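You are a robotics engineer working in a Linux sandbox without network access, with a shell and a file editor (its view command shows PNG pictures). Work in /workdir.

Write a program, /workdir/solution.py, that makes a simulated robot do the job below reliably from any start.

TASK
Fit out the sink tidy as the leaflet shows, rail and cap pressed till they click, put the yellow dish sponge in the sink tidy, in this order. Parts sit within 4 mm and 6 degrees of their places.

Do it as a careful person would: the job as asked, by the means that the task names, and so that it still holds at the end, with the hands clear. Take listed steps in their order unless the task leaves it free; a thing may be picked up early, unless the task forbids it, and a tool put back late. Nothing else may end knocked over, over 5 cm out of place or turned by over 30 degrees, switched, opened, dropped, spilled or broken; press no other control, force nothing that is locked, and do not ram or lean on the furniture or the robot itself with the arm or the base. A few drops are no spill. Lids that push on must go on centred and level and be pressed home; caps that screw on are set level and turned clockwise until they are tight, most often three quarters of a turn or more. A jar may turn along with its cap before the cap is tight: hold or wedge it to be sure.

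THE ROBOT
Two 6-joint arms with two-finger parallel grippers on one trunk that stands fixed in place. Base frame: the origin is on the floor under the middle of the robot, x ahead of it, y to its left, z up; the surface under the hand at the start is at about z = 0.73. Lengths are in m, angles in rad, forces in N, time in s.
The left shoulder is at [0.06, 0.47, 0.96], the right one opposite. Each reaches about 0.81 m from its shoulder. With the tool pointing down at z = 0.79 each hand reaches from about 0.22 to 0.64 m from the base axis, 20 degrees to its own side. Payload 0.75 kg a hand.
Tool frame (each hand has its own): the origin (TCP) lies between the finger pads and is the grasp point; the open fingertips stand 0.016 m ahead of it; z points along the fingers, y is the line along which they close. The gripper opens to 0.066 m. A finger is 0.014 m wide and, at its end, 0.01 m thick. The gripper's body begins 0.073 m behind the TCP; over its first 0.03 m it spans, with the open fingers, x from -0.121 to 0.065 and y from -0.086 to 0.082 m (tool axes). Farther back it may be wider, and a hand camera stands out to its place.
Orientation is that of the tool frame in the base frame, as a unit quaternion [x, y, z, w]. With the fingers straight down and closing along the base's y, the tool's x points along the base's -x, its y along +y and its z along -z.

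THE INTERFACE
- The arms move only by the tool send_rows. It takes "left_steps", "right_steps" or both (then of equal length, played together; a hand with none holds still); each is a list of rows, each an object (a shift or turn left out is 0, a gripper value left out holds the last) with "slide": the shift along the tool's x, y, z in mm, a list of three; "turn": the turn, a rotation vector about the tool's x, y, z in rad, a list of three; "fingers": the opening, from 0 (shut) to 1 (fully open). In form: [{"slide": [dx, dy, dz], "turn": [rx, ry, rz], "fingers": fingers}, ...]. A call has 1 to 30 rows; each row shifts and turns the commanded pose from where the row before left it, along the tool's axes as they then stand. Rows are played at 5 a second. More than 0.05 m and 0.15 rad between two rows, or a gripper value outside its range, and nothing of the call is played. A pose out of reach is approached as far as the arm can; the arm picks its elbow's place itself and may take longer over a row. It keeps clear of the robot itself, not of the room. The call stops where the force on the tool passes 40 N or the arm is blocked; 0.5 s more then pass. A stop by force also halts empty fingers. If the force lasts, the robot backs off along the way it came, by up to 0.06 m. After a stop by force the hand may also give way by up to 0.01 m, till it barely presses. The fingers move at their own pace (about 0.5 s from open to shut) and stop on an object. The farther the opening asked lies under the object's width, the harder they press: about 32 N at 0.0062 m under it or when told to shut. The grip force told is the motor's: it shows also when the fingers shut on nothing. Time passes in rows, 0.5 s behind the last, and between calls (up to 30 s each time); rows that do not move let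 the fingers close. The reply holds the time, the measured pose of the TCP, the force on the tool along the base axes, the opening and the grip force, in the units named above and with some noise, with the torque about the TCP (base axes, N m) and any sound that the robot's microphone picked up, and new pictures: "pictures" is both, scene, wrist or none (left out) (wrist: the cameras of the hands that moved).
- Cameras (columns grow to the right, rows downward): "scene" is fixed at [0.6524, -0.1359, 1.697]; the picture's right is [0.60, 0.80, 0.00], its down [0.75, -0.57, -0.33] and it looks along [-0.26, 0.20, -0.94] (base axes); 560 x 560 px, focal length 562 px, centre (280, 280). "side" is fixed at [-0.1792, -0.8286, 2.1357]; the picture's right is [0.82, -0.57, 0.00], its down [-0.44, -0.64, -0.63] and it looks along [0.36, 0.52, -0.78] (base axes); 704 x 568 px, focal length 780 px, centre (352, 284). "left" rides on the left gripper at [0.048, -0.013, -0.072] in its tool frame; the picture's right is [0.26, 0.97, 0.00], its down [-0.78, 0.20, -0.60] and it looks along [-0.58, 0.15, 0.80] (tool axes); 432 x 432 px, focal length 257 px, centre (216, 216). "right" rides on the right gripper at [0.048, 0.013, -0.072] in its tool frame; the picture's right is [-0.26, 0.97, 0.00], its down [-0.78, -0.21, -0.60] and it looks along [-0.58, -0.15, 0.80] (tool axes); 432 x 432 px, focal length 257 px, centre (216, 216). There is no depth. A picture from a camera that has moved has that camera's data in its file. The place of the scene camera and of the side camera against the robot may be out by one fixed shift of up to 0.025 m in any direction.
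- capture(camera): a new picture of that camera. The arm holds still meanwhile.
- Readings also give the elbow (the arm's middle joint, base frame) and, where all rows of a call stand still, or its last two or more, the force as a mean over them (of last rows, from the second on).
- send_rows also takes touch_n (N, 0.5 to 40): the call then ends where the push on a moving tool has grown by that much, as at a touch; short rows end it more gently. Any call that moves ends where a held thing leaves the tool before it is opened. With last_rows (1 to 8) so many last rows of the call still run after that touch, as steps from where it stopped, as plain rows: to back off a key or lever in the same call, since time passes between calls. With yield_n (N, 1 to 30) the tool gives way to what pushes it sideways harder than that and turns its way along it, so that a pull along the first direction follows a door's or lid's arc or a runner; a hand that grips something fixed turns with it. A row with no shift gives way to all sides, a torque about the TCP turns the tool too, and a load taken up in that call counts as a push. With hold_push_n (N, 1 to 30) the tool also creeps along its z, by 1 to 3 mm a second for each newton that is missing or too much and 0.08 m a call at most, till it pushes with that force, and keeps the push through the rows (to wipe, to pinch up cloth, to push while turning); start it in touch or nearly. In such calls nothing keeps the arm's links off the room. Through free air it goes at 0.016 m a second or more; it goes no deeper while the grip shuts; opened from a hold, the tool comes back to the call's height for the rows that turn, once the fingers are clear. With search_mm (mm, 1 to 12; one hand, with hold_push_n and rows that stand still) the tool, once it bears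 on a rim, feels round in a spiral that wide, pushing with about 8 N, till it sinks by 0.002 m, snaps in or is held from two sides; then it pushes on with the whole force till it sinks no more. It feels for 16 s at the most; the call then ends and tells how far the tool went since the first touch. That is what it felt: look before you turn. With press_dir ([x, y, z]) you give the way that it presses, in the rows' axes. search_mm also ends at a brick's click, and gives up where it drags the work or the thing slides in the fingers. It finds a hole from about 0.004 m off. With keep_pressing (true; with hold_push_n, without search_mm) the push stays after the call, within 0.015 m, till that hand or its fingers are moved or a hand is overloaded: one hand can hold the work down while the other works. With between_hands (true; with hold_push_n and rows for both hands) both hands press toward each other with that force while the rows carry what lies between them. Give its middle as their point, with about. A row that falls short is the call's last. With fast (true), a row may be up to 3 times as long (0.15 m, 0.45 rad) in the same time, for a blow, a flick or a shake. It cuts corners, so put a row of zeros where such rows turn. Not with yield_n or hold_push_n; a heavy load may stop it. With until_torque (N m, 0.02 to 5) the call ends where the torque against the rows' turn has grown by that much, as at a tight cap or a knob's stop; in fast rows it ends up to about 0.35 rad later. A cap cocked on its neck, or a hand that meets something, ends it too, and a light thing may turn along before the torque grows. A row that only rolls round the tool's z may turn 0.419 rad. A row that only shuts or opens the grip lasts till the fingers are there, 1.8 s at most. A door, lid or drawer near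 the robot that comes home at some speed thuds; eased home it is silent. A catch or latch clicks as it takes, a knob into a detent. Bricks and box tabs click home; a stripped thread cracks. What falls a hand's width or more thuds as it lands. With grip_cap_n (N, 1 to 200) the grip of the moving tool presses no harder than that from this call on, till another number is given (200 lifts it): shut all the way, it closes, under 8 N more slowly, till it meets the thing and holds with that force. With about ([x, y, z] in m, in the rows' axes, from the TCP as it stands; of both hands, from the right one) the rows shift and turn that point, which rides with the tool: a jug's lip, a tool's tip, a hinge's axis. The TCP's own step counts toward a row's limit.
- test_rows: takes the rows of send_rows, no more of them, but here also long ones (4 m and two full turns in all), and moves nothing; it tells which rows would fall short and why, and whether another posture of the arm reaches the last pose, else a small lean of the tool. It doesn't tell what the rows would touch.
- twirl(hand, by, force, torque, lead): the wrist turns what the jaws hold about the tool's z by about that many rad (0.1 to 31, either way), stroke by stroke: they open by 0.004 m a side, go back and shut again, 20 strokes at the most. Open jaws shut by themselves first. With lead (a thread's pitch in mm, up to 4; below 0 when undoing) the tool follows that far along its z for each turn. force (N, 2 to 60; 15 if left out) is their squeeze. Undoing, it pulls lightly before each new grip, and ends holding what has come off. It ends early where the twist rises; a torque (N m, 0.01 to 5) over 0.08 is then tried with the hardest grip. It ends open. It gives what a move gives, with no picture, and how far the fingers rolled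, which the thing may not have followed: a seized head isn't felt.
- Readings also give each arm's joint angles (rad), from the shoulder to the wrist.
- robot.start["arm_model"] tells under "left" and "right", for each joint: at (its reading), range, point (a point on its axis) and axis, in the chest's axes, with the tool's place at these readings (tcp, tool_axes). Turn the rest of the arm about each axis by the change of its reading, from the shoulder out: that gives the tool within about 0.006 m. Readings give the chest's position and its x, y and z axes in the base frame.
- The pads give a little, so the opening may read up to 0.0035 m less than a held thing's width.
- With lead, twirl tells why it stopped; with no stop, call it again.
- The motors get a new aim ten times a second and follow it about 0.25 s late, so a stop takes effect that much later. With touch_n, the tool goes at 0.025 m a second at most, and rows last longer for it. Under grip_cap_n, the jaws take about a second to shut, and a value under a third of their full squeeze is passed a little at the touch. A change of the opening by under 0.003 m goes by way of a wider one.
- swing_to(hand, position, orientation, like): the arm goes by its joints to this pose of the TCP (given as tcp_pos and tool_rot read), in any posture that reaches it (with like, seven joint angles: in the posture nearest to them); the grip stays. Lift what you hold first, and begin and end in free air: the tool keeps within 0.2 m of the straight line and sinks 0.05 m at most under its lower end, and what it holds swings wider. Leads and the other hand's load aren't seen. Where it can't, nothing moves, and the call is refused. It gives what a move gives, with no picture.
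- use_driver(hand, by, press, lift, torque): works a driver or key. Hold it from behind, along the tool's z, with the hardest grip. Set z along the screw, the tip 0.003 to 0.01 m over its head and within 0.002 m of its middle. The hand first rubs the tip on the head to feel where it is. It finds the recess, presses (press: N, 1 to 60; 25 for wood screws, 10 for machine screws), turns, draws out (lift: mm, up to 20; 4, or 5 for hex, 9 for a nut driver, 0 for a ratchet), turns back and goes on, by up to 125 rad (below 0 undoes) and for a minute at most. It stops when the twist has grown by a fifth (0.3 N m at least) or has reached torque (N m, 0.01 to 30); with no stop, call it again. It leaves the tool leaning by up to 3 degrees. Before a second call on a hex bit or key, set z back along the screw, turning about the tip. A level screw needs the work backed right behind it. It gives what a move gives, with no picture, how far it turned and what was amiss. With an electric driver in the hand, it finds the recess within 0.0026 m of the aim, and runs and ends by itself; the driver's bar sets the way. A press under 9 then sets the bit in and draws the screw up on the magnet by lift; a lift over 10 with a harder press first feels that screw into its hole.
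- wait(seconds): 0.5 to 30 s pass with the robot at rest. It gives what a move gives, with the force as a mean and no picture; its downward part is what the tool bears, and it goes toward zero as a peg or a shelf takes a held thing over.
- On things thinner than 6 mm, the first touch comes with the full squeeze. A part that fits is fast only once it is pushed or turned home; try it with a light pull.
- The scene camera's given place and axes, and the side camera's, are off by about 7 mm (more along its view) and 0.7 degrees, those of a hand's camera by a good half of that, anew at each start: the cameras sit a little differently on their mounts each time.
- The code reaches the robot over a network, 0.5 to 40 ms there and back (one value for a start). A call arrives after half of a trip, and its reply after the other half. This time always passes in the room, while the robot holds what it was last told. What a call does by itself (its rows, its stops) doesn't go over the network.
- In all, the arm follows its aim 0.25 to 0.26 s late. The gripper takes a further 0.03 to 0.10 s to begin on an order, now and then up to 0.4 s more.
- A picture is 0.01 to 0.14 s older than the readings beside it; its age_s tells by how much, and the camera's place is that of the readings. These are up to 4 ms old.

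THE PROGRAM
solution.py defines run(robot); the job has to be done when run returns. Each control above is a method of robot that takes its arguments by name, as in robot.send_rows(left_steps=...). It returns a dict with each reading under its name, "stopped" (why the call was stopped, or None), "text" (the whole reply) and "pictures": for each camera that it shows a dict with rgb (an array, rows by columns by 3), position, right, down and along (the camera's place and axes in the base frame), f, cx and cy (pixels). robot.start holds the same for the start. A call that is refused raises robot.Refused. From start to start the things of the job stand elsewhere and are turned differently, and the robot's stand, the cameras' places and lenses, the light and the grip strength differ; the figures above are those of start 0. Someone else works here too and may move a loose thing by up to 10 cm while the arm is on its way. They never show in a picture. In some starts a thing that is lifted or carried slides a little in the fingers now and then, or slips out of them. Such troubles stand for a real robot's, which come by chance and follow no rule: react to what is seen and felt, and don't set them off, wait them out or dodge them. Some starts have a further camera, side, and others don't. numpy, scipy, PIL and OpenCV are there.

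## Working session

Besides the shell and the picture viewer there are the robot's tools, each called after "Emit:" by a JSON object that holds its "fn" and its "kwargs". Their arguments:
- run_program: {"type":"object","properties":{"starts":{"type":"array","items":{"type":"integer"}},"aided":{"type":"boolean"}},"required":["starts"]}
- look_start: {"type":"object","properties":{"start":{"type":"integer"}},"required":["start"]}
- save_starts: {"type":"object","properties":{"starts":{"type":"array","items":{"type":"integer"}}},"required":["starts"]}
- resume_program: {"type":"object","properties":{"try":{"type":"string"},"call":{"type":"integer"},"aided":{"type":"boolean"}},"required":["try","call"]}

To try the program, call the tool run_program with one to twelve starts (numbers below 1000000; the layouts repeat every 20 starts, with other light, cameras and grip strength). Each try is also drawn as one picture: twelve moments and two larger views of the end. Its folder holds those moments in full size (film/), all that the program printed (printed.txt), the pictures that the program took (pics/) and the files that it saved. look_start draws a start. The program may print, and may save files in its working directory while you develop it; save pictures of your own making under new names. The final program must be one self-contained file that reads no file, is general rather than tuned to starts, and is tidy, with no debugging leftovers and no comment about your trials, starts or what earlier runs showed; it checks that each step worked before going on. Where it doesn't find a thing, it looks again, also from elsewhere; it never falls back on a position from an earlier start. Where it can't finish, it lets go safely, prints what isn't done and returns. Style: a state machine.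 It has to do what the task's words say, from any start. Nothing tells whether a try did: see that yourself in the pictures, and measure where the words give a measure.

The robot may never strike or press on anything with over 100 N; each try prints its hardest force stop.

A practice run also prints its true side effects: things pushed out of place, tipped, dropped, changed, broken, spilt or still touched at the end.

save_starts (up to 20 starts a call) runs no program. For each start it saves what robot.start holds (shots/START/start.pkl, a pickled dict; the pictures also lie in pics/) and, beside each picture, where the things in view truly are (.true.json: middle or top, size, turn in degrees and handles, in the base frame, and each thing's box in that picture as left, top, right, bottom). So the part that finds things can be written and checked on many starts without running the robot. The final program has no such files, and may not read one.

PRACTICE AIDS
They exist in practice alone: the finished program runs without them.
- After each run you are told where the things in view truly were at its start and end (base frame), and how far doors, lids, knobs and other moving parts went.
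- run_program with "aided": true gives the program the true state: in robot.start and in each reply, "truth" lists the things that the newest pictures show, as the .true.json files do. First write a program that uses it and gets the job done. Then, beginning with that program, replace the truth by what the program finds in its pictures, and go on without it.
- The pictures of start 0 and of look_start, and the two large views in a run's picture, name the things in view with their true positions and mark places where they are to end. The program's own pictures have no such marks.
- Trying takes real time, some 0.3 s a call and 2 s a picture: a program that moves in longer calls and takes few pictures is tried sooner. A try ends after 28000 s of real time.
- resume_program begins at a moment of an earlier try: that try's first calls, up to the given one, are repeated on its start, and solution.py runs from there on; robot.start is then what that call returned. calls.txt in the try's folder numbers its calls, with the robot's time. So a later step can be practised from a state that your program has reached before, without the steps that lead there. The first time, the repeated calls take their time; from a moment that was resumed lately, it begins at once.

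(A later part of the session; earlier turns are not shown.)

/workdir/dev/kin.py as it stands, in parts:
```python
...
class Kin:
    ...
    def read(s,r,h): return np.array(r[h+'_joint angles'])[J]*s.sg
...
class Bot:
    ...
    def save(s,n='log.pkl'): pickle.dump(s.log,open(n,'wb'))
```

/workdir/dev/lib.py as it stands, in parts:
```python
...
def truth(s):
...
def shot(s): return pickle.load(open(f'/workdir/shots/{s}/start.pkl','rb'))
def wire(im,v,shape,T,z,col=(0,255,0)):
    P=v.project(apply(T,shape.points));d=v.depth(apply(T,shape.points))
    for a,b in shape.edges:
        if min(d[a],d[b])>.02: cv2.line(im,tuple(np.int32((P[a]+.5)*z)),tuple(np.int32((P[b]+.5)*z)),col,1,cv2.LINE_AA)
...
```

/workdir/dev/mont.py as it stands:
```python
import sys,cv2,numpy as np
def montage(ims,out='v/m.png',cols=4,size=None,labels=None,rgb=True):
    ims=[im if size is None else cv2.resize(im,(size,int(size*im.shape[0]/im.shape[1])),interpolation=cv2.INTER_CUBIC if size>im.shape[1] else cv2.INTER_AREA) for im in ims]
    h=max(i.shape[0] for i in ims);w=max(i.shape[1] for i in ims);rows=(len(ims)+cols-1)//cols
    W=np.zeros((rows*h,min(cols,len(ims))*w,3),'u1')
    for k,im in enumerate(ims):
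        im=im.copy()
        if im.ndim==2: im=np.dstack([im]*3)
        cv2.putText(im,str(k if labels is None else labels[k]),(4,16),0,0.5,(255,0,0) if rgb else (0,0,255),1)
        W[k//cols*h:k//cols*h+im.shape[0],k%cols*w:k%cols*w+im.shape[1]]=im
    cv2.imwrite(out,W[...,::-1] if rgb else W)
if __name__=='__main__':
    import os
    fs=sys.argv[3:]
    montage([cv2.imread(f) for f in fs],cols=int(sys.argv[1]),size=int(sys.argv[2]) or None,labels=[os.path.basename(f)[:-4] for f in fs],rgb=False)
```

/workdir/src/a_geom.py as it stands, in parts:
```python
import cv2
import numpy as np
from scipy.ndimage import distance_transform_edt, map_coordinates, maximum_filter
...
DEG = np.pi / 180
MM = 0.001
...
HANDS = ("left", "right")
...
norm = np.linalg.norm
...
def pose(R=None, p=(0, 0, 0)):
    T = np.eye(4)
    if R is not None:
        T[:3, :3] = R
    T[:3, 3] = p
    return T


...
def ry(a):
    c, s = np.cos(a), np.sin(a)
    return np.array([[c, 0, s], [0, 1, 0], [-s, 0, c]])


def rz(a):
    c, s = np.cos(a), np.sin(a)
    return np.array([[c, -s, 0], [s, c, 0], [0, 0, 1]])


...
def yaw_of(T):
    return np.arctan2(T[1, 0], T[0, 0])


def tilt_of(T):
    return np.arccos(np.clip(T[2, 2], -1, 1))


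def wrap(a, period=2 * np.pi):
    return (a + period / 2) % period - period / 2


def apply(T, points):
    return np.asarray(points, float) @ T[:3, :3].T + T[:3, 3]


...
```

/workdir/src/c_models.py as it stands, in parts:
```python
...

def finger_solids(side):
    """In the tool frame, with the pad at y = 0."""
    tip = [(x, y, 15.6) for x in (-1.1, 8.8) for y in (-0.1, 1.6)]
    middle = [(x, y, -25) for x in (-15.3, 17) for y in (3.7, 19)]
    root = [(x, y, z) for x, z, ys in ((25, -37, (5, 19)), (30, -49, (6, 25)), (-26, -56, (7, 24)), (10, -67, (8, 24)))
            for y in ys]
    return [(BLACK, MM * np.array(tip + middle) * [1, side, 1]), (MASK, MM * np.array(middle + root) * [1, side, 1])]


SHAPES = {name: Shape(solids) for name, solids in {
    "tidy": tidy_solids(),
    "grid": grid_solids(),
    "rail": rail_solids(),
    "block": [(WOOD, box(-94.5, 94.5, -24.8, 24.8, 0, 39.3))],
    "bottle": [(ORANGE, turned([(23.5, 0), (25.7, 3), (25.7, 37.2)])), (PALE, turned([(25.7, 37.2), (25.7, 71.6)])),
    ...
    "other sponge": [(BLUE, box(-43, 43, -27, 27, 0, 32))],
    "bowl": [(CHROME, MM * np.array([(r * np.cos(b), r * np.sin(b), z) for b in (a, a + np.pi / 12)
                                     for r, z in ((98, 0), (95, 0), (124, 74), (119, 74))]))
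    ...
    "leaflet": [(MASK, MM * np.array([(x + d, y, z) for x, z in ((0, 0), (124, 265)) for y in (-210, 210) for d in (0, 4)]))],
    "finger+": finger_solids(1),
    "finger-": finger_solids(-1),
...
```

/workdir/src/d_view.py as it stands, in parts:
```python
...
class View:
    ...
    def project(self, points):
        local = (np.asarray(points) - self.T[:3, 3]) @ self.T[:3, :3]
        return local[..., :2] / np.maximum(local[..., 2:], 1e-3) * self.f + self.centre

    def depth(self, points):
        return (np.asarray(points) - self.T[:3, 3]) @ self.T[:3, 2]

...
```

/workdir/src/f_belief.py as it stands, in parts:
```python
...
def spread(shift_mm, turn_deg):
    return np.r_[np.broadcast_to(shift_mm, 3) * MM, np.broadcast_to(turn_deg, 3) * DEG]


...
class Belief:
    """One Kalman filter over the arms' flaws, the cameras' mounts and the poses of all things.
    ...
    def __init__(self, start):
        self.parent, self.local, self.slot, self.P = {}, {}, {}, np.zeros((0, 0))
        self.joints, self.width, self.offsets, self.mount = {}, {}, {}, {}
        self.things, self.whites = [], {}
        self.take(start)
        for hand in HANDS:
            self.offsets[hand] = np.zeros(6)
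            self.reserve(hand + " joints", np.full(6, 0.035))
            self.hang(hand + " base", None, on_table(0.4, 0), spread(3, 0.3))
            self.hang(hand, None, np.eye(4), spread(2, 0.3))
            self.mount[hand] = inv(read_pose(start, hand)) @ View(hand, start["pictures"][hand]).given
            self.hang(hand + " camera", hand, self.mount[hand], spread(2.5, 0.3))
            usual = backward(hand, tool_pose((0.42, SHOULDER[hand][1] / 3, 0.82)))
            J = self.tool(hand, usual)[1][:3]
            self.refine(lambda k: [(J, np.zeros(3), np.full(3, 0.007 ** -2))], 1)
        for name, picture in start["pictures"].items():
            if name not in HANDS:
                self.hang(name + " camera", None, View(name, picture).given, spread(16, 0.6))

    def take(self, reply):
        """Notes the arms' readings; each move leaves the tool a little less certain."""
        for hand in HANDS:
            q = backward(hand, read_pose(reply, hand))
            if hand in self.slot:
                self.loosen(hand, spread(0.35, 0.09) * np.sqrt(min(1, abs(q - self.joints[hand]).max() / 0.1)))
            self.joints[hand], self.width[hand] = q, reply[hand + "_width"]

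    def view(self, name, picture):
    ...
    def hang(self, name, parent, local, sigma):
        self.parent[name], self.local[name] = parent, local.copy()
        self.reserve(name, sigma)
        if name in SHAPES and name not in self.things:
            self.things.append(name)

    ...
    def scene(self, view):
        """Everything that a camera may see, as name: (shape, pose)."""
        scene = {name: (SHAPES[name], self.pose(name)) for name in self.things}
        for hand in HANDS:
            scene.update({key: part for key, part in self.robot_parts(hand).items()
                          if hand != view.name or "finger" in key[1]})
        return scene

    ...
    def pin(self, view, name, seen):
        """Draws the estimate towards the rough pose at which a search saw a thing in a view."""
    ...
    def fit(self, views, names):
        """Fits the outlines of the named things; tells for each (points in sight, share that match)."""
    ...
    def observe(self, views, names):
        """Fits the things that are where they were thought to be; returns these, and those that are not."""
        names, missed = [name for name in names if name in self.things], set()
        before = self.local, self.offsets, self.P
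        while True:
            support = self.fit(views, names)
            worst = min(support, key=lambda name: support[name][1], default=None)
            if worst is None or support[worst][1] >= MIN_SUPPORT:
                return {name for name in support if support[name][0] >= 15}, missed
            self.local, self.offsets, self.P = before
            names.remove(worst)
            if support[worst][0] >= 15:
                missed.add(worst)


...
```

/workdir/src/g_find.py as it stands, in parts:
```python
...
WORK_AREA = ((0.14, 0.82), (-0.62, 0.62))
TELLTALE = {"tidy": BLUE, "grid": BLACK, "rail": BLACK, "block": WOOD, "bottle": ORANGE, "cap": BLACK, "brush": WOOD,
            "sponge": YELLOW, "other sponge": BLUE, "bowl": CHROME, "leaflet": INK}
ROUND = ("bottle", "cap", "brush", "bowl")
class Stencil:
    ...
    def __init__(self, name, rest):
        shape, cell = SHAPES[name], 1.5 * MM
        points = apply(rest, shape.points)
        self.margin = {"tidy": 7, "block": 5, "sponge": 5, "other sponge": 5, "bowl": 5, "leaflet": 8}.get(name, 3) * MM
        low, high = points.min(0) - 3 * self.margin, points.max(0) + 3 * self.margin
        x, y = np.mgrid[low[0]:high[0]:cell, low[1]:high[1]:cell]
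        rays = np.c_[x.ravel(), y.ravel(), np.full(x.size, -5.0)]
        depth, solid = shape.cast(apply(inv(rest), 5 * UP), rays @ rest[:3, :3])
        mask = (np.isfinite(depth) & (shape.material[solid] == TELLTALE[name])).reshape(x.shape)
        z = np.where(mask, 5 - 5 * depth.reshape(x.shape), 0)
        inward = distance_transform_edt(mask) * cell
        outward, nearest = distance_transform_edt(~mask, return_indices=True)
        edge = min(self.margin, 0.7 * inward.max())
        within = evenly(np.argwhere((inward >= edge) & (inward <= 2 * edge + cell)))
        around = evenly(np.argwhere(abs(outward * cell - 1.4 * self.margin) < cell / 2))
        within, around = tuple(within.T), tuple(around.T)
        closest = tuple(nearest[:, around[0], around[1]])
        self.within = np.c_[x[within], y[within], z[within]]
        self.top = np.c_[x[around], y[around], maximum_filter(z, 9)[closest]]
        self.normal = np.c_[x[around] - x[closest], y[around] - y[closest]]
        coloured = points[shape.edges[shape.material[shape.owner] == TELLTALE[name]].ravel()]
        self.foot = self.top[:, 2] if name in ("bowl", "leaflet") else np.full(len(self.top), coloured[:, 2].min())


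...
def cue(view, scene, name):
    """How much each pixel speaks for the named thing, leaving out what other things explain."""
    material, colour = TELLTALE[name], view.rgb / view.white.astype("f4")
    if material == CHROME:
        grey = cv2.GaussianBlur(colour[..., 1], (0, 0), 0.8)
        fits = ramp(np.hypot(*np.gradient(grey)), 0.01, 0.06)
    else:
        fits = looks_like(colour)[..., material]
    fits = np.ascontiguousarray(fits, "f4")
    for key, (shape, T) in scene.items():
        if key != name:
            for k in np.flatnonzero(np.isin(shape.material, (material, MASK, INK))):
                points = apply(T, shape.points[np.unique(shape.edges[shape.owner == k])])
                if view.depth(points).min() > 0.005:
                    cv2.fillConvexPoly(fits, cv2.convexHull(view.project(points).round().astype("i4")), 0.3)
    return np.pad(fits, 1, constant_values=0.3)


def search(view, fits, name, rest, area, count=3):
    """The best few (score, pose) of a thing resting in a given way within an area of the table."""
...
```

View /workdir/v/m.png

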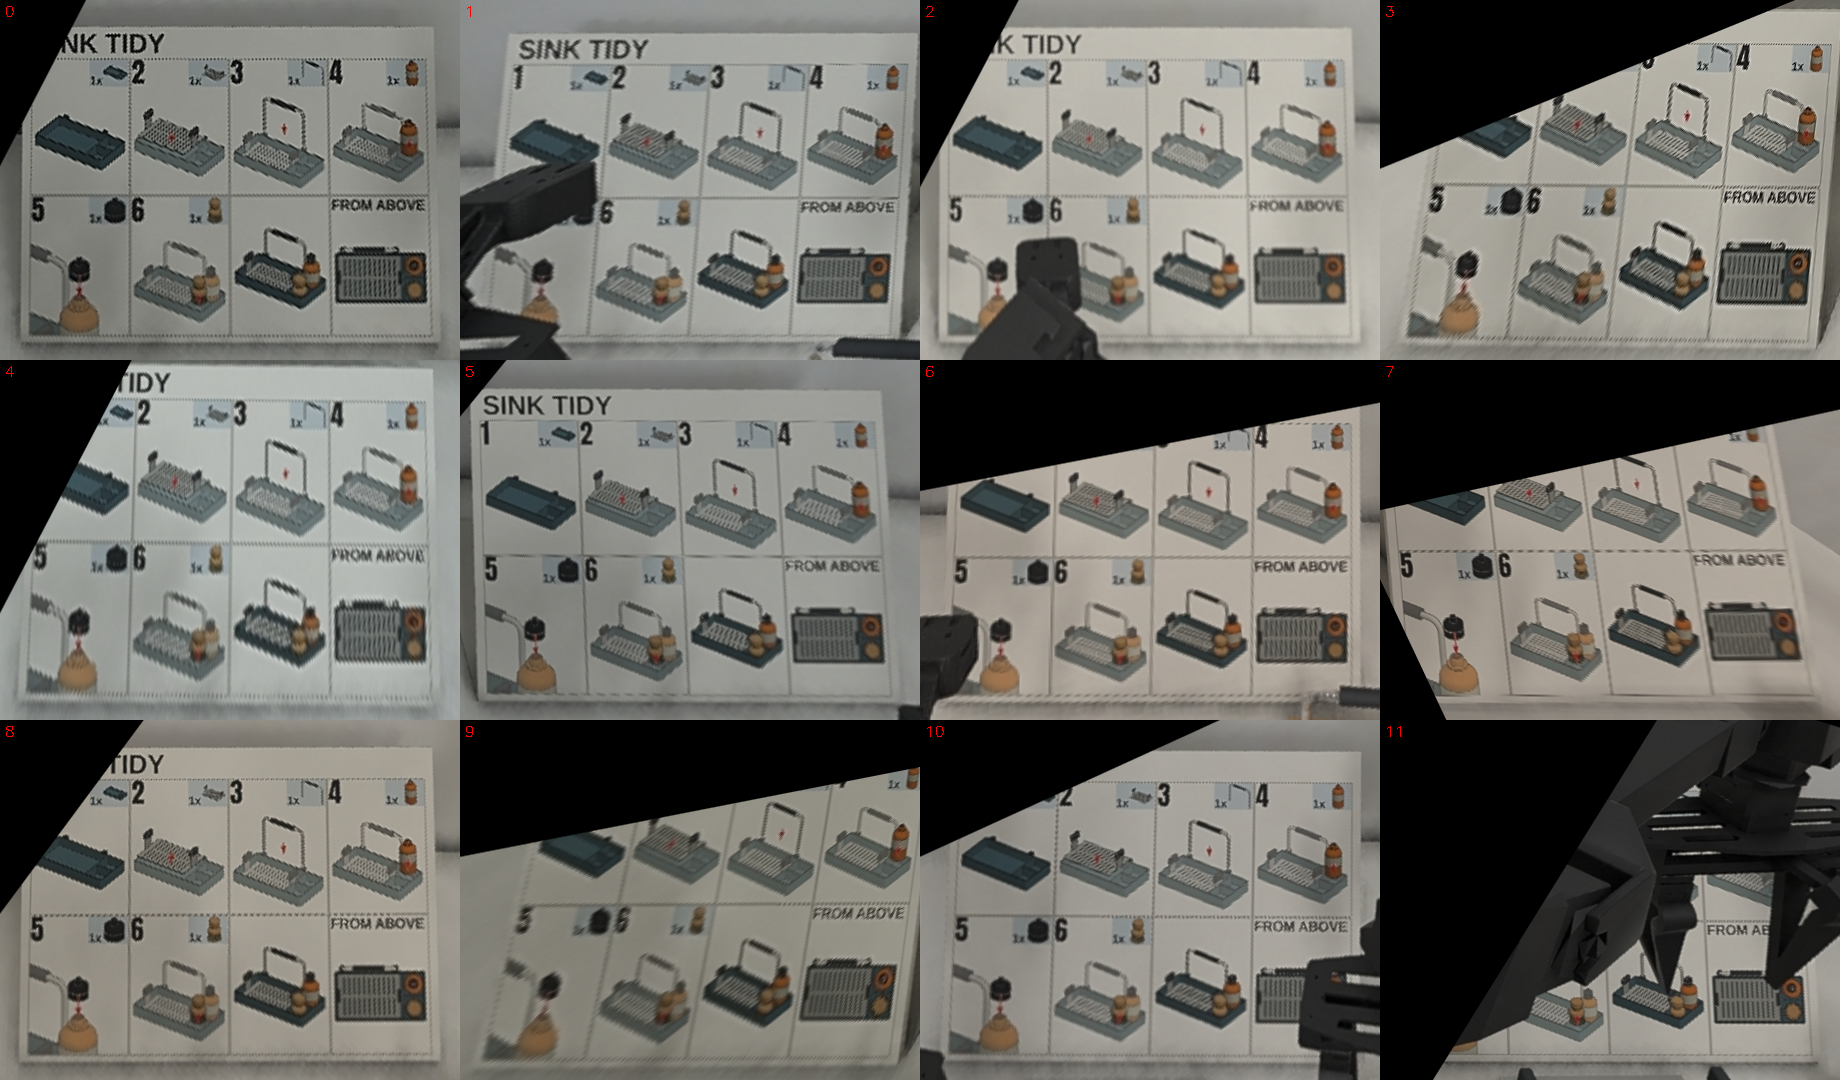

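View /workdir/v/n.png

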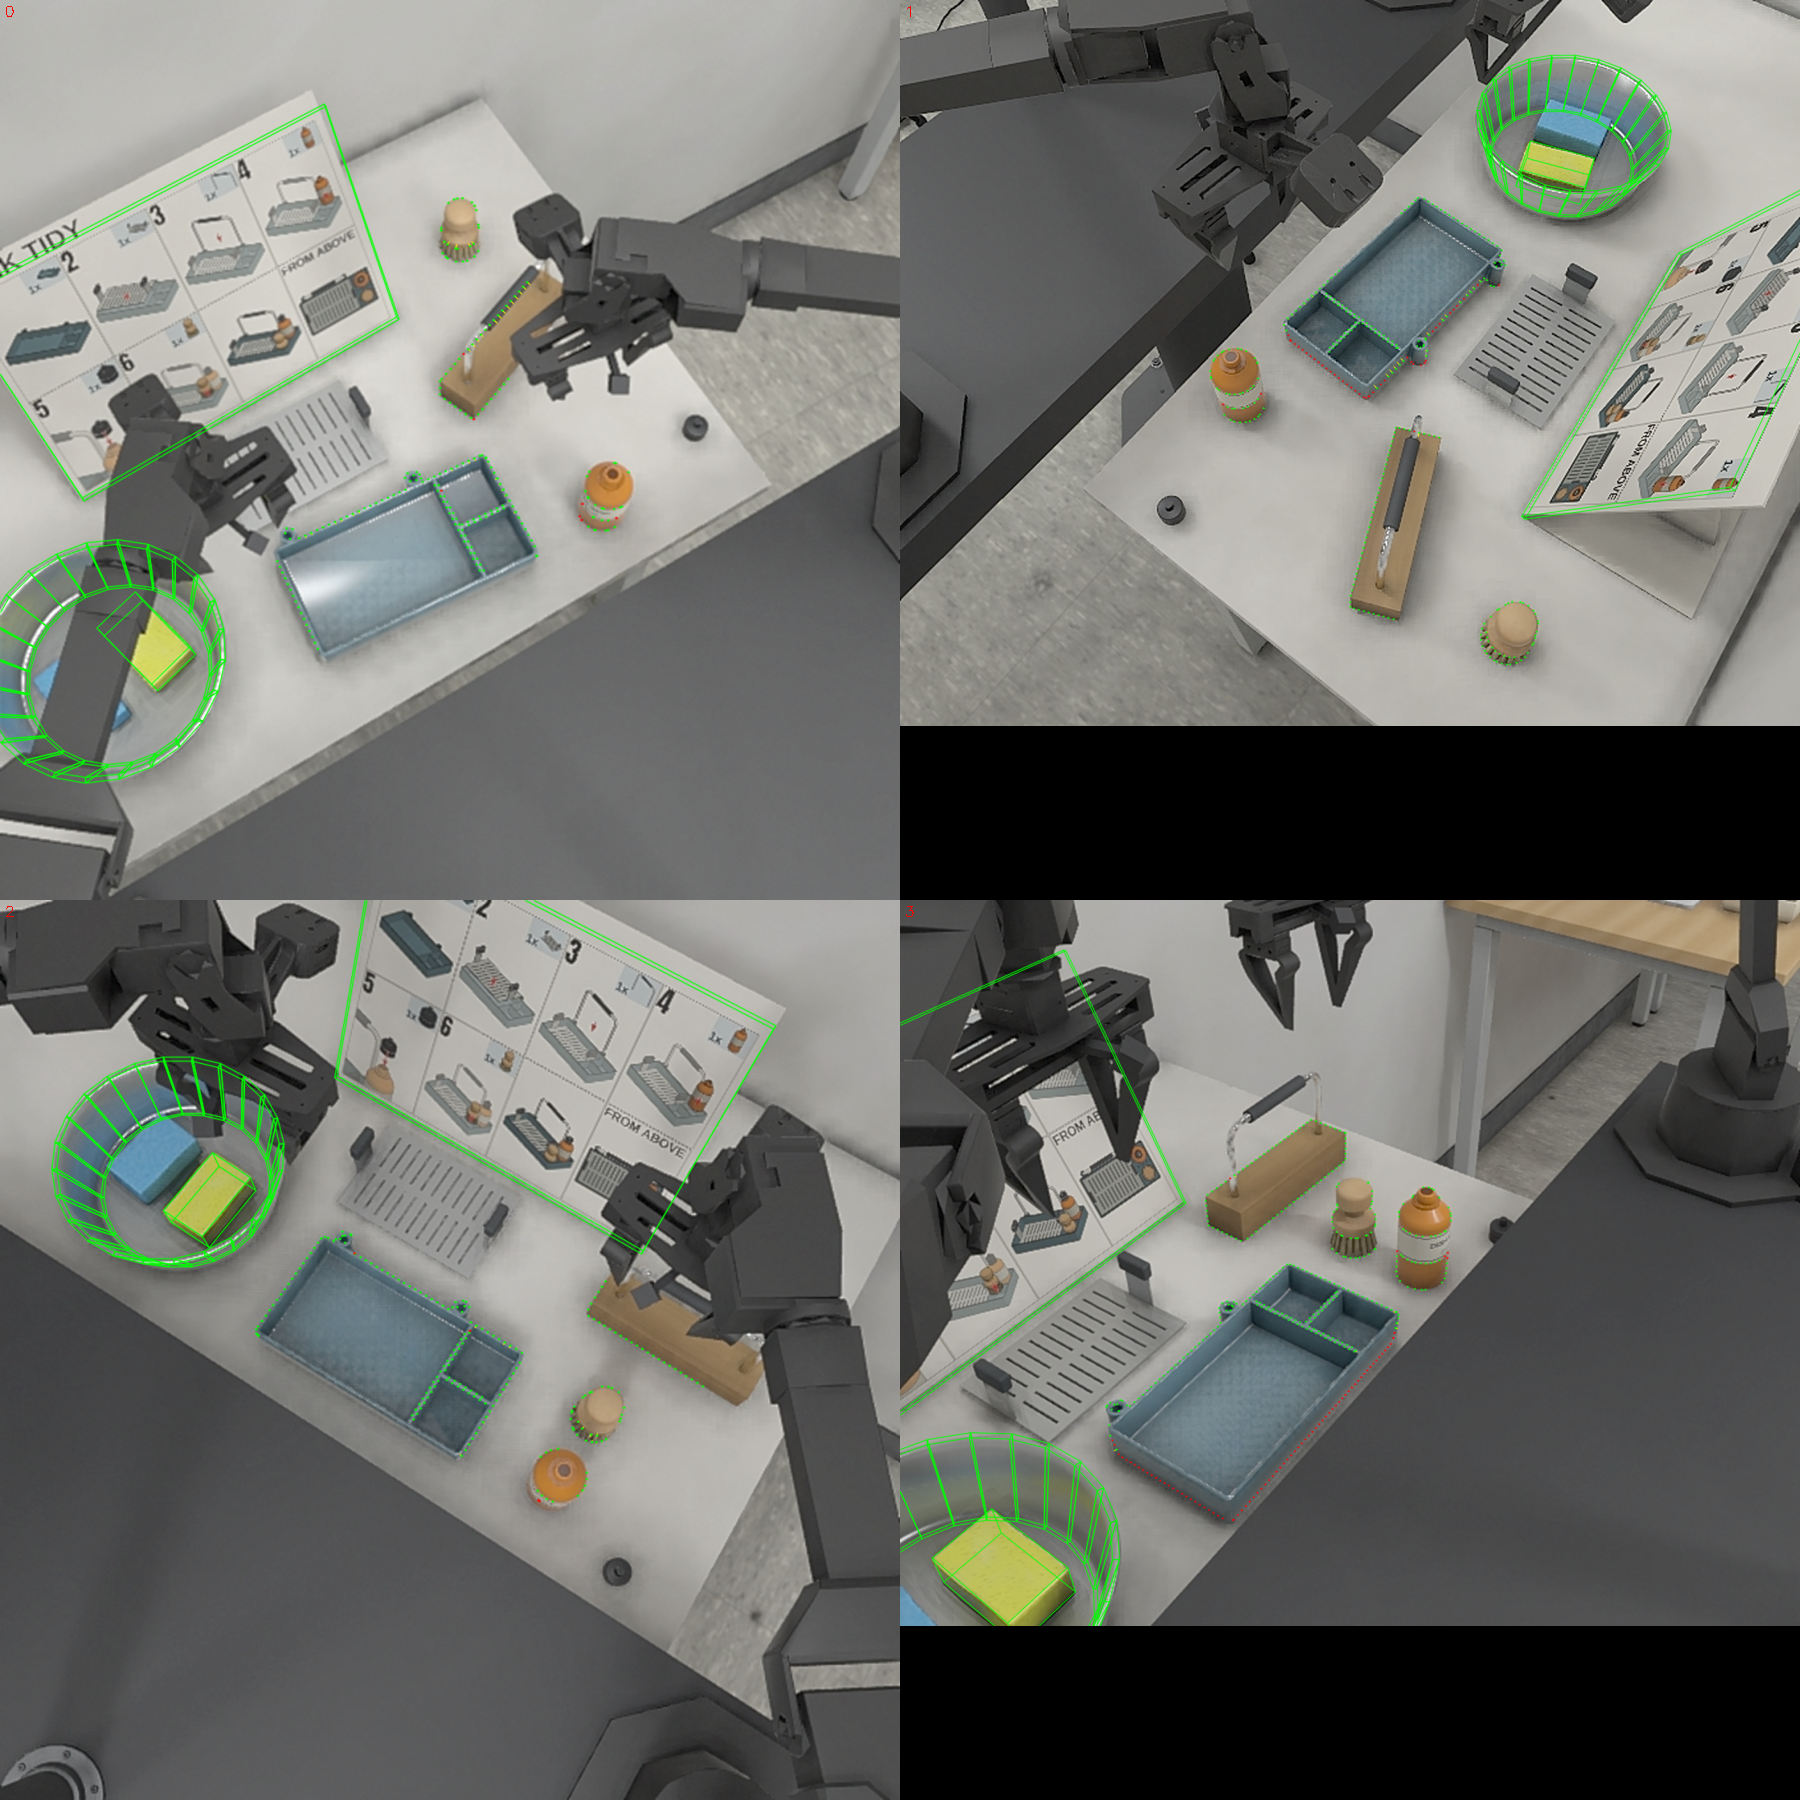

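```bash
cd /workdir && cat > dev/g3.py <<'E'
from lib import *
ims=[];L=[]
for s in (2,13,17,18):
    st=shot(s);B=Belief(st);tr=truth(s)
    for n in ('tidy','block','bottle','brush'): B.hang(n,None,tr[n],spread((.5,.5,.3),(.1,.1,.4)))
    for cam in ('scene','side'):
        v=B.view(cam,st['pictures'][cam]);sc=B.scene(v)
        for n in ('tidy','bottle'):
            t=time.time();c=search(v,cue(v,sc,n),n,np.eye(4),WORK_AREA)
            if c and c[0][0]>.5 and norm(c[0][1][:3,3]-tr[n][:3,3])<.07: B.pin(v,n,pose(tr[n][:3,:3],c[0][1][:3,3]))
        B.fit([v],['tidy','block','bottle','brush'])
        y,x=np.meshgrid(np.arange(700,-700,-3.),np.arange(400,-100,-2.))
        P=v.project(MM*np.stack([x,y,x*0+833],-1))
        im=cv2.remap(np.uint8(255*(v.rgb/255)**.6),P[...,0].astype('f4'),P[...,1].astype('f4'),cv2.INTER_LINEAR)
        for X in(200,150,100): im[(400-X)//2,::6]=(255,0,0)
        ims.append(im);print(s,cam,v.T[:3,3])
        y,h=np.meshgrid(np.arange(230,-230,-1.),np.arange(345,-15,-1.));a=60*DEG
        P=v.project(apply(tr.get('leaflet'),MM*np.stack([h*np.cos(a),y,h*np.sin(a)],-1)))
        L.append(cv2.remap(v.rgb,P[...,0].astype('f4'),P[...,1].astype('f4'),cv2.INTER_LINEAR))
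montage(ims+L[:4],cols=4)
E
./py dev/g3.py
```

```text
2 scene [-0.03  0.23  2.03]
2 side [ 0.65 -0.44  1.58]
13 scene [ 0.09 -0.2   1.68]
13 side [-0.1   0.45  1.4 ]
17 scene [ 0.51 -0.07  1.89]
17 side [0.16 0.62 1.4 ]
18 scene [ 0.08 -0.14  1.76]
18 side [ 0.6  -0.51  1.65]
```

View /workdir/v/m.png

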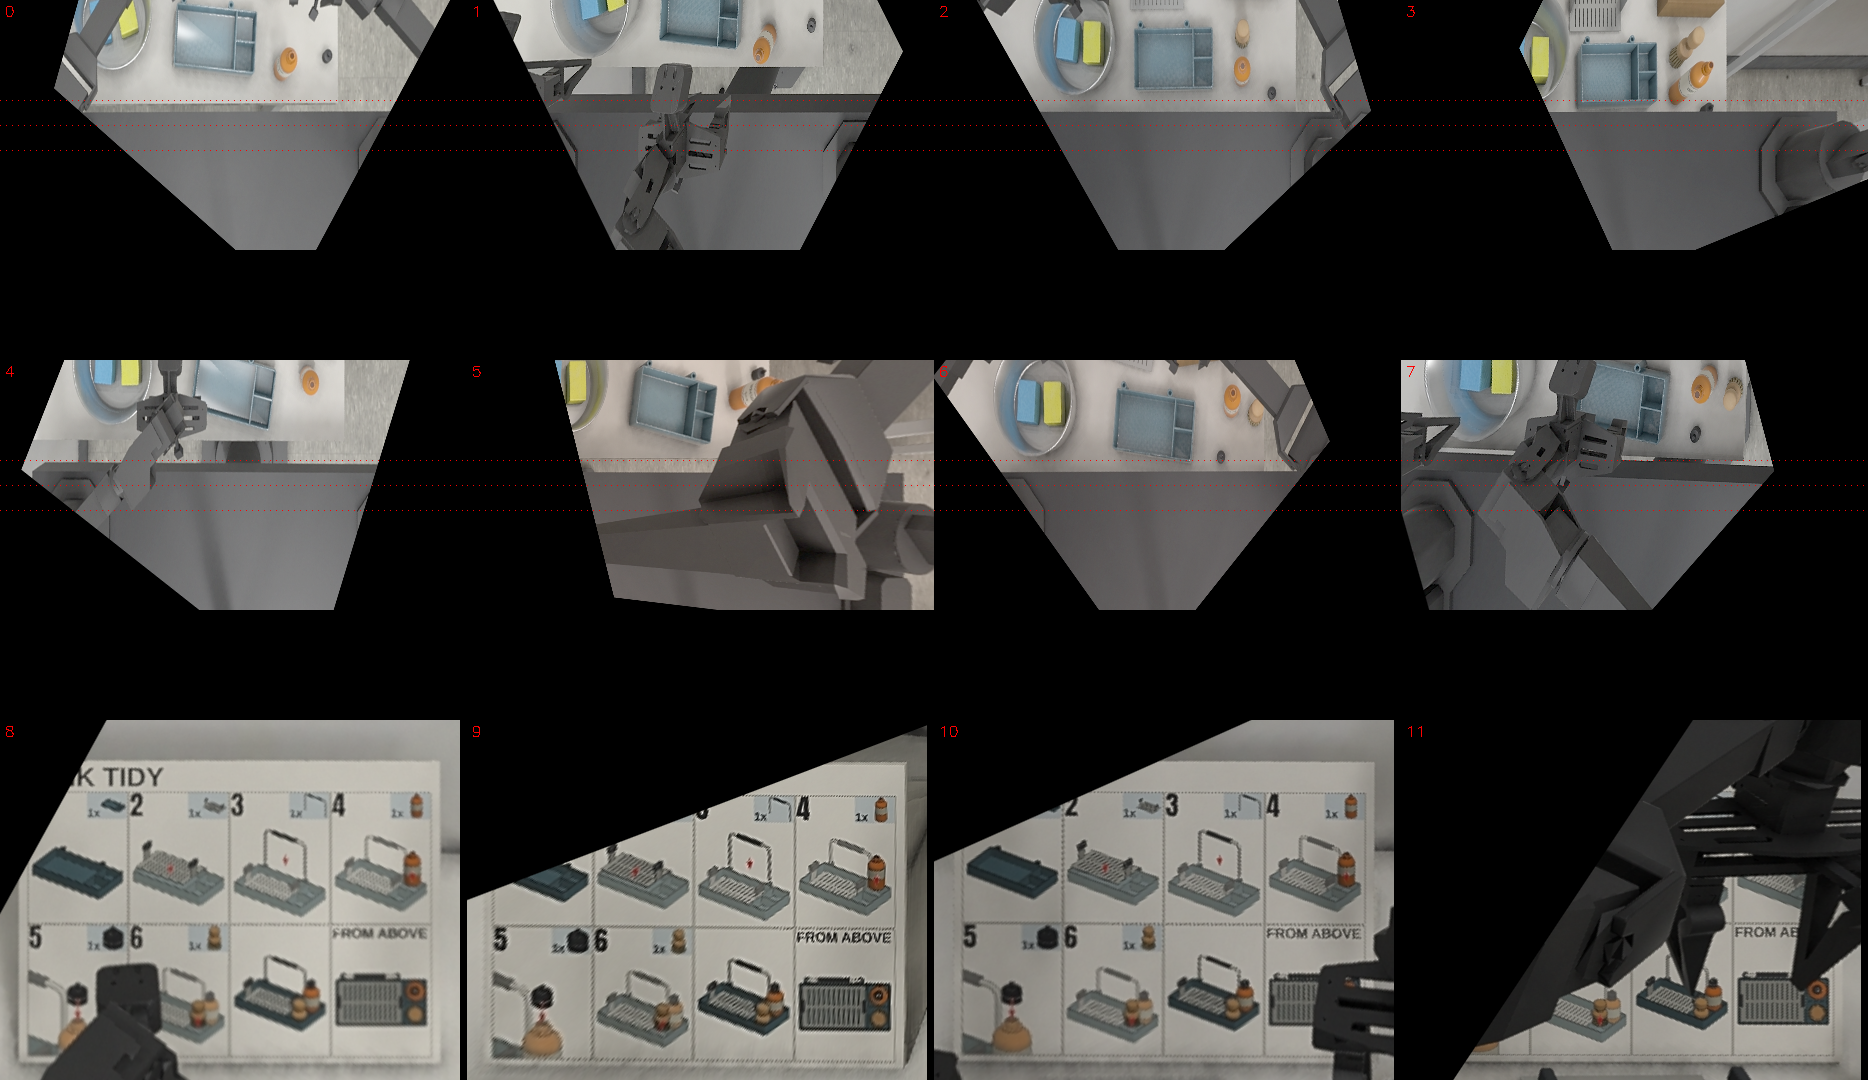

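```bash
cd /workdir && python3 - <<'E'
p='/workdir/src/c_models.py';s=open(p).read()
a=s.index('    "bowl": [');b=s.index('    "finger+"')
s=s[:a]+'''    "bowl": bowl_solids(),
    "leaflet": leaflet_solids(),
    "stand": [(MASK, box(-300, 178, -640, 640, 790, 833))],
'''+s[b:]
s=s.replace('''def finger_solids''','''def bowl_solids():
    bands = ((STEEL, ((98, 0), (94, 0), (123, 73), (119, 73))), (RIM, ((124, 73), (118, 73), (124, 74), (118, 74))))
    return [(material, MM * np.array([(r * np.cos(b), r * np.sin(b), z) for b in (a, a + np.pi / 12) for r, z in band]))
            for a in np.arange(24) * np.pi / 12 for material, band in bands]


def leaflet_solids():
    """A card that leans back from its lower edge, with the larger drawings on it."""
    lean = ry(-60 * DEG).T
    drawing = np.array([(h, y, z) for h, y in ((3, 45), (25, 18), (0, -45), (-27, -18)) for z in (0, 0.5)])
    centres = ((196, 152), (187, 52), (176, -49), (182, -150), (52, 53), (60, -50), (64, -151))
    return [(PALE, box(0, 306, -210, 210, -3, 0) @ lean)] + [(INK, MM * (drawing + (h, y, 0)) @ lean) for h, y in centres]


def finger_solids''')
open(p,'w').write(s)
p='/workdir/src/f_belief.py';s=open(p).read()
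s=s.replace('''        for name, picture in start["pictures"].items():
            if name not in HANDS:''','''        self.hang("stand", None, np.eye(4), spread(1, 0.1))
        for name, picture in start["pictures"].items():
            if name not in HANDS:''')
s=s.replace("before = self.local, self.offsets, self.P\n","before = self.save()\n").replace("self.local, self.offsets, self.P = before\n","self.restore(before)\n")
s=s.replace('''    def take(self''','''    def save(self):
        return deepcopy(vars(self))

    def restore(self, state):
        vars(self).update(deepcopy(state))

    def take(self''')
open(p,'w').write(s)
p='/workdir/src/a_geom.py';s=open(p).read()
s=s.replace("import cv2\n","from copy import deepcopy\n\nimport cv2\n");open(p,'w').write(s)
p='/workdir/src/g_find.py';s=open(p).read()
s=s.replace('"bowl": CHROME','"bowl": RIM').replace("if material == CHROME:","if material == RIM:")
s=s.replace('''        z = np.where(mask, 5 - 5 * depth.reshape(x.shape), 0)
''','''        z = np.where(np.isfinite(depth), 5 - 5 * depth, 0).reshape(x.shape)
''')
s=s.replace("maximum_filter(z, 9)[closest]]","z[around] if name == \"leaflet\" else maximum_filter(z * mask, 9)[closest]]")
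s=s.replace('''        self.foot = self.top[:, 2] if name in ("bowl", "leaflet") else np.full(len(self.top), coloured[:, 2].min())''','''        self.foot = self.top[:, 2] if name == "leaflet" else np.full(len(self.top), coloured[:, 2].min())''')
s=s.replace('"bowl": 5, "leaflet": 8','"bowl": 4, "leaflet": 7')
s+='''def discover(belief, view, name, rests=(np.eye(4),), area=WORK_AREA):
    """Searches a view for a thing and, if it is there, puts it into the belief afresh."""
    view.T = belief.pose(view.name + " camera")
    fits = cue(view, belief.scene(view), name)
    guesses = [guess for rest in rests for guess in search(view, fits, name, rest, area) if guess[0] > MIN_SCORE]
    if name == "tidy":
        guesses += [(score, T @ pose(rz(np.pi))) for score, T in guesses]
    before, best, merit = belief.save(), None, 0
    for score, T in sorted(guesses, key=lambda guess: -guess[0])[:4]:
        level = tilt_of(T) < 0.1 and "sponge" not in name
        belief.hang(name, None, T, spread((60, 60, 0.3), (0.15, 0.15, 15)) if level else spread((60, 60, 3), (3, 3, 15)))
        belief.pin(view, name, T)
        count, share = (99, 1) if name in ("bowl", "leaflet") else belief.fit([view], [name]).get(name, (0, 0))
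        if count >= 8 and share > 0.55 and score + share > merit:
            best, merit = belief.save(), score + share
        belief.restore(before)
    belief.restore(best or before)
    view.T = belief.pose(view.name + " camera")
    return best is not None


MIN_SCORE = 0.35


'''
open(p,'w').write(s)
E
cat > dev/g4.py <<'E'
from lib import *
ORDER=('leaflet','tidy','block','sponge','other sponge','bowl','grid','bottle','brush','cap')
_s=search
def search(view,fits,name,*a,**k):
    r=_s(view,fits,name,*a,**k);SC[name]=[round(float(x[0]),2) for x in r];return r
ims=[];cam=sys.argv[1]
for s in map(int,sys.argv[2:] or range(20)):
    st=shot(s);B=Belief(st);tr=truth(s);v=B.view(cam,st['pictures'][cam]);SC={};t=time.time()
    for n in ORDER: discover(B,v,n)
    off=np.median([B.pose(n)[:3,3]-tr[n][:3,3] for n in ORDER if n in B.things and n in tr],axis=0)
    out=[]
    for n in ORDER:
        if n not in B.things: out.append('%s MISS %s'%(n,SC[n]));continue
        if n in tr:
            e=norm((B.pose(n)[:3,3]-tr[n][:3,3]-off)[:2])*1e3;a=0 if n in ROUND else wrap(yaw_of(B.pose(n))-yaw_of(tr[n]),2*np.pi if n=='tidy' else np.pi)/DEG
            out.append('%s %s%.0f/%.0f %s'%(n[:3],'BAD' if e>15 or abs(a)>6 else '',e,a,SC[n][:2]))
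    print(s,'%.1fs'%(time.time()-t),' | '.join(out),flush=True)
    im=v.rgb.copy()
    for n in B.things: wire(im,v,SHAPES[n],B.pose(n),1)
    ims.append(im)
montage(ims,cols=5 if len(ims)>9 else 3,size=380 if len(ims)>9 else 600)
E
./py dev/g4.py scene
```

```text
Traceback (most recent call last):
  File "/workdir/dev/g4.py", line 16, in <module>
    out.append('%s %s%.0f/%.0f %s'%(n[:3],'BAD' if e>15 or abs(a)>6 else '',e,a,SC[n][:2]))
                                                                                ~~^^^
KeyError: 'tidy'
```

```bash
cd /workdir && sed -i 's/^from lib import \*/exec(open("\/workdir\/dev\/lib.py").read())/' dev/g4.py && ./py dev/g4.py scene
```

```text
0 7.8s tid 2/-0 [0.79, 0.64] | blo 0/-0 [0.7, 0.55] | spo 2/1 [1.0, 0.58] | oth 2/1 [0.78, 0.54] | bow 4/0 [0.55, 0.32] | gri 0/0 [0.97, 0.63] | bot 0/0 [0.96] | bru 1/0 [1.0] | cap MISS [0.71, 0.6, 0.58]
1 6.0s lea 11/2 [0.77, 0.67] | tidy MISS [0.54, 0.54, 0.52] | blo 3/-0 [0.72, 0.56] | spo 3/0 [0.56, 0.44] | oth 1/0 [0.95, 0.7] | bow BAD562/0 [0.37, 0.33] | gri 1/-0 [0.93, 0.6] | bot 1/0 [1.0] | bru 1/0 [0.98] | cap MISS [0.94, 0.78]
2 5.6s lea BAD15/3 [0.79, 0.71] | tid 4/1 [0.81, 0.66] | blo 3/-3 [0.6, 0.47] | sponge MISS [] | other sponge MISS [0.32, 0.31, 0.24] | bowl MISS [0.29, 0.27, 0.27] | grid MISS [0.65, 0.63, 0.55] | bot 1/0 [0.97] | bru 4/0 [0.89] | cap 2/0 [0.93, 0.85]
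3 5.1s lea 9/1 [0.76, 0.63] | tid 1/0 [0.72, 0.6] | blo 1/0 [0.98, 0.64] | spo 2/-0 [1.0, 0.47] | oth 2/0 [1.0, 0.58] | bow 3/0 [0.42, 0.29] | gri 1/0 [0.91, 0.74] | bot 1/0 [0.95] | bru 2/0 [0.99] | cap 1/0 [0.9, 0.85]
4 7.3s tidy MISS [0.61, 0.59, 0.58] | blo 2/0 [0.98, 0.61] | spo 3/2 [1.0, 0.56] | oth 3/1 [0.93, 0.61] | bowl MISS [0.33, 0.31, 0.29] | gri 1/1 [0.82, 0.62] | bottle MISS [0.92] | bru 3/0 [1.0] | cap BAD670/0 [0.99, 0.74]
5 8.5s tid 0/-0 [1.0, 0.67] | blo 1/-0 [1.0, 0.56] | spo 6/-1 [1.0, 0.75] | other sponge MISS [0.63, 0.59, 0.5] | bowl MISS [0.34, 0.34, 0.33] | gri 1/0 [0.87, 0.62] | bot 0/0 [0.99] | bru 1/0 [0.99] | cap 1/0 [0.96, 0.67]
6 6.8s tid 2/-0 [0.51, 0.5] | blo 0/0 [0.99, 0.69] | spo 2/1 [1.0, 0.52] | oth 3/-1 [0.99, 0.54] | bow 2/0 [0.55, 0.34] | gri 1/-0 [0.98, 0.65] | bot 1/0 [0.99] | bru 0/0 [1.0] | cap 1/0 [0.87, 0.72]
7 7.1s lea BAD15/3 [0.81, 0.77] | tidy MISS [0.58, 0.55, 0.51] | block MISS [0.38, 0.32, 0.3] | spo BAD17/-90 [0.47, 0.38] | oth 9/1 [0.9, 0.67] | bow 9/0 [0.36, 0.32] | grid MISS [0.69, 0.63, 0.58] | bot 2/0 [0.96] | brush MISS [0.62] | cap MISS [0.85, 0.76, 0.69]
8 6.6s lea 6/2 [0.81, 0.66] | tidy MISS [0.59, 0.56, 0.52] | blo 7/1 [1.0, 0.72] | spo 2/-0 [1.0, 0.52] | oth 1/1 [1.0, 0.58] | bow 3/0 [0.55, 0.3] | gri 4/0 [0.94, 0.76] | bottle MISS [1.0] | brush MISS [0.4, 0.38, 0.35] | cap 8/0 [0.9, 0.7]
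9 5.8s lea 7/3 [0.78, 0.68] | tid 4/1 [0.95, 0.76] | blo 5/1 [1.0, 0.62] | sponge MISS [0.47, 0.28] | other sponge MISS [0.76, 0.6, 0.49] | bowl MISS [0.33, 0.3, 0.3] | gri 6/2 [0.93, 0.72] | bot 2/0 [0.98] | bru 4/0 [0.98] | cap 2/0 [0.97, 0.92]
10 7.1s tid 1/-1 [0.69, 0.63] | blo 0/0 [0.87, 0.86] | spo 5/-0 [0.97, 0.47] | other sponge MISS [0.68, 0.55, 0.52] | gri 2/-1 [0.83, 0.75] | bot 2/0 [0.52] | bru 1/0 [1.0] | cap 1/0 [0.87, 0.7]
11 5.8s lea 14/0 [0.76, 0.7] | tidy MISS [0.56, 0.53, 0.52] | blo 2/-0 [1.0, 0.77] | spo 4/-0 [0.54, 0.43] | oth 3/-1 [0.94, 0.57] | bow BAD477/0 [0.38, 0.33] | gri 0/-0 [0.9, 0.62] | bot 1/0 [0.98] | bru 2/0 [0.98] | cap 3/0 [0.99, 0.93]
12 5.4s lea BAD15/0 [0.82, 0.69] | tidy MISS [0.54, 0.54, 0.52] | blo 0/0 [0.59, 0.53] | spo 3/-1 [0.42, 0.37] | oth 3/1 [0.74, 0.56] | bowl MISS [0.28, 0.28, 0.28] | grid MISS [0.54, 0.51, 0.51] | bot 2/0 [0.99] | bru 4/0 [0.58, 0.46] | cap 2/0 [1.0, 0.9]
13 5.9s lea 4/-1 [0.73, 0.62] | tid 3/0 [0.99, 0.68] | block MISS [0.8, 0.64, 0.5] | spo 5/1 [1.0, 0.54] | other sponge MISS [0.69, 0.55, 0.55] | bowl MISS [0.35, 0.31, 0.3] | grid MISS [0.76, 0.68, 0.67] | bot 0/0 [0.97] | bru 1/0 [1.0, 0.7] | cap 1/0 [1.0, 0.89]
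14 6.2s tid 0/-0 [0.64, 0.59] | blo 1/-0 [0.98, 0.66] | spo 3/-0 [1.0, 0.53] | gri 1/0 [0.98, 0.73] | bot 1/0 [1.0] | bru 1/0 [1.0] | cap 1/0 [1.0, 0.66]
15 5.7s lea 15/1 [0.62, 0.6] | tid BAD34/180 [0.52, 0.48] | block MISS [0.86, 0.67, 0.57] | spo 9/-0 [0.75, 0.48] | other sponge MISS [0.29, 0.23, 0.21] | bowl MISS [0.29, 0.28, 0.26] | grid MISS [0.72, 0.71, 0.66] | bottle MISS [1.0] | bru 0/0 [0.77, 0.6] | cap 1/0 [0.93, 0.81]
16 5.7s lea BAD21/2 [0.76, 0.74] | tidy MISS [0.54, 0.51, 0.51] | blo 1/-0 [0.99, 0.74] | spo 2/0 [0.56, 0.42] | oth 4/0 [0.93, 0.6] | bowl MISS [0.32, 0.3, 0.3] | grid MISS [0.74, 0.63, 0.59] | bottle MISS [0.98] | bru 2/0 [0.98] | cap 1/0 [1.0, 0.92]
17 5.2s lea BAD16/-0 [0.8, 0.65] | tidy MISS [0.58, 0.56, 0.55] | blo 1/-1 [1.0, 0.66] | spo 5/0 [1.0, 0.56] | oth 4/-1 [0.84, 0.63] | bowl MISS [0.33, 0.31, 0.29] | gri 1/-1 [1.0, 0.68] | bot 3/0 [0.94] | bru 2/0 [1.0] | cap 2/0 [0.9, 0.71]
18 7.1s lea BAD24/7 [0.64, 0.59] | tid 1/-0 [0.96, 0.75] | block MISS [0.21, 0.2, 0.19] | spo 1/2 [0.99, 0.6] | other sponge MISS [0.68, 0.54, 0.53] | bowl MISS [0.28, 0.28, 0.26] | grid MISS [0.58, 0.57, 0.54] | bottle MISS [] | brush MISS [0.34] | cap BAD495/0 [1.0, 0.79]
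19 5.6s tidy MISS [0.65, 0.6, 0.57] | blo 0/1 [1.0, 0.55] | spo 3/0 [0.95, 0.45] | oth 8/1 [0.97, 0.58] | bowl MISS [0.31, 0.3, 0.29] | gri 3/0 [0.84, 0.65] | bot 1/0 [0.76] | bru 1/0 [0.98] | cap 0/0 [0.99, 0.83]
```

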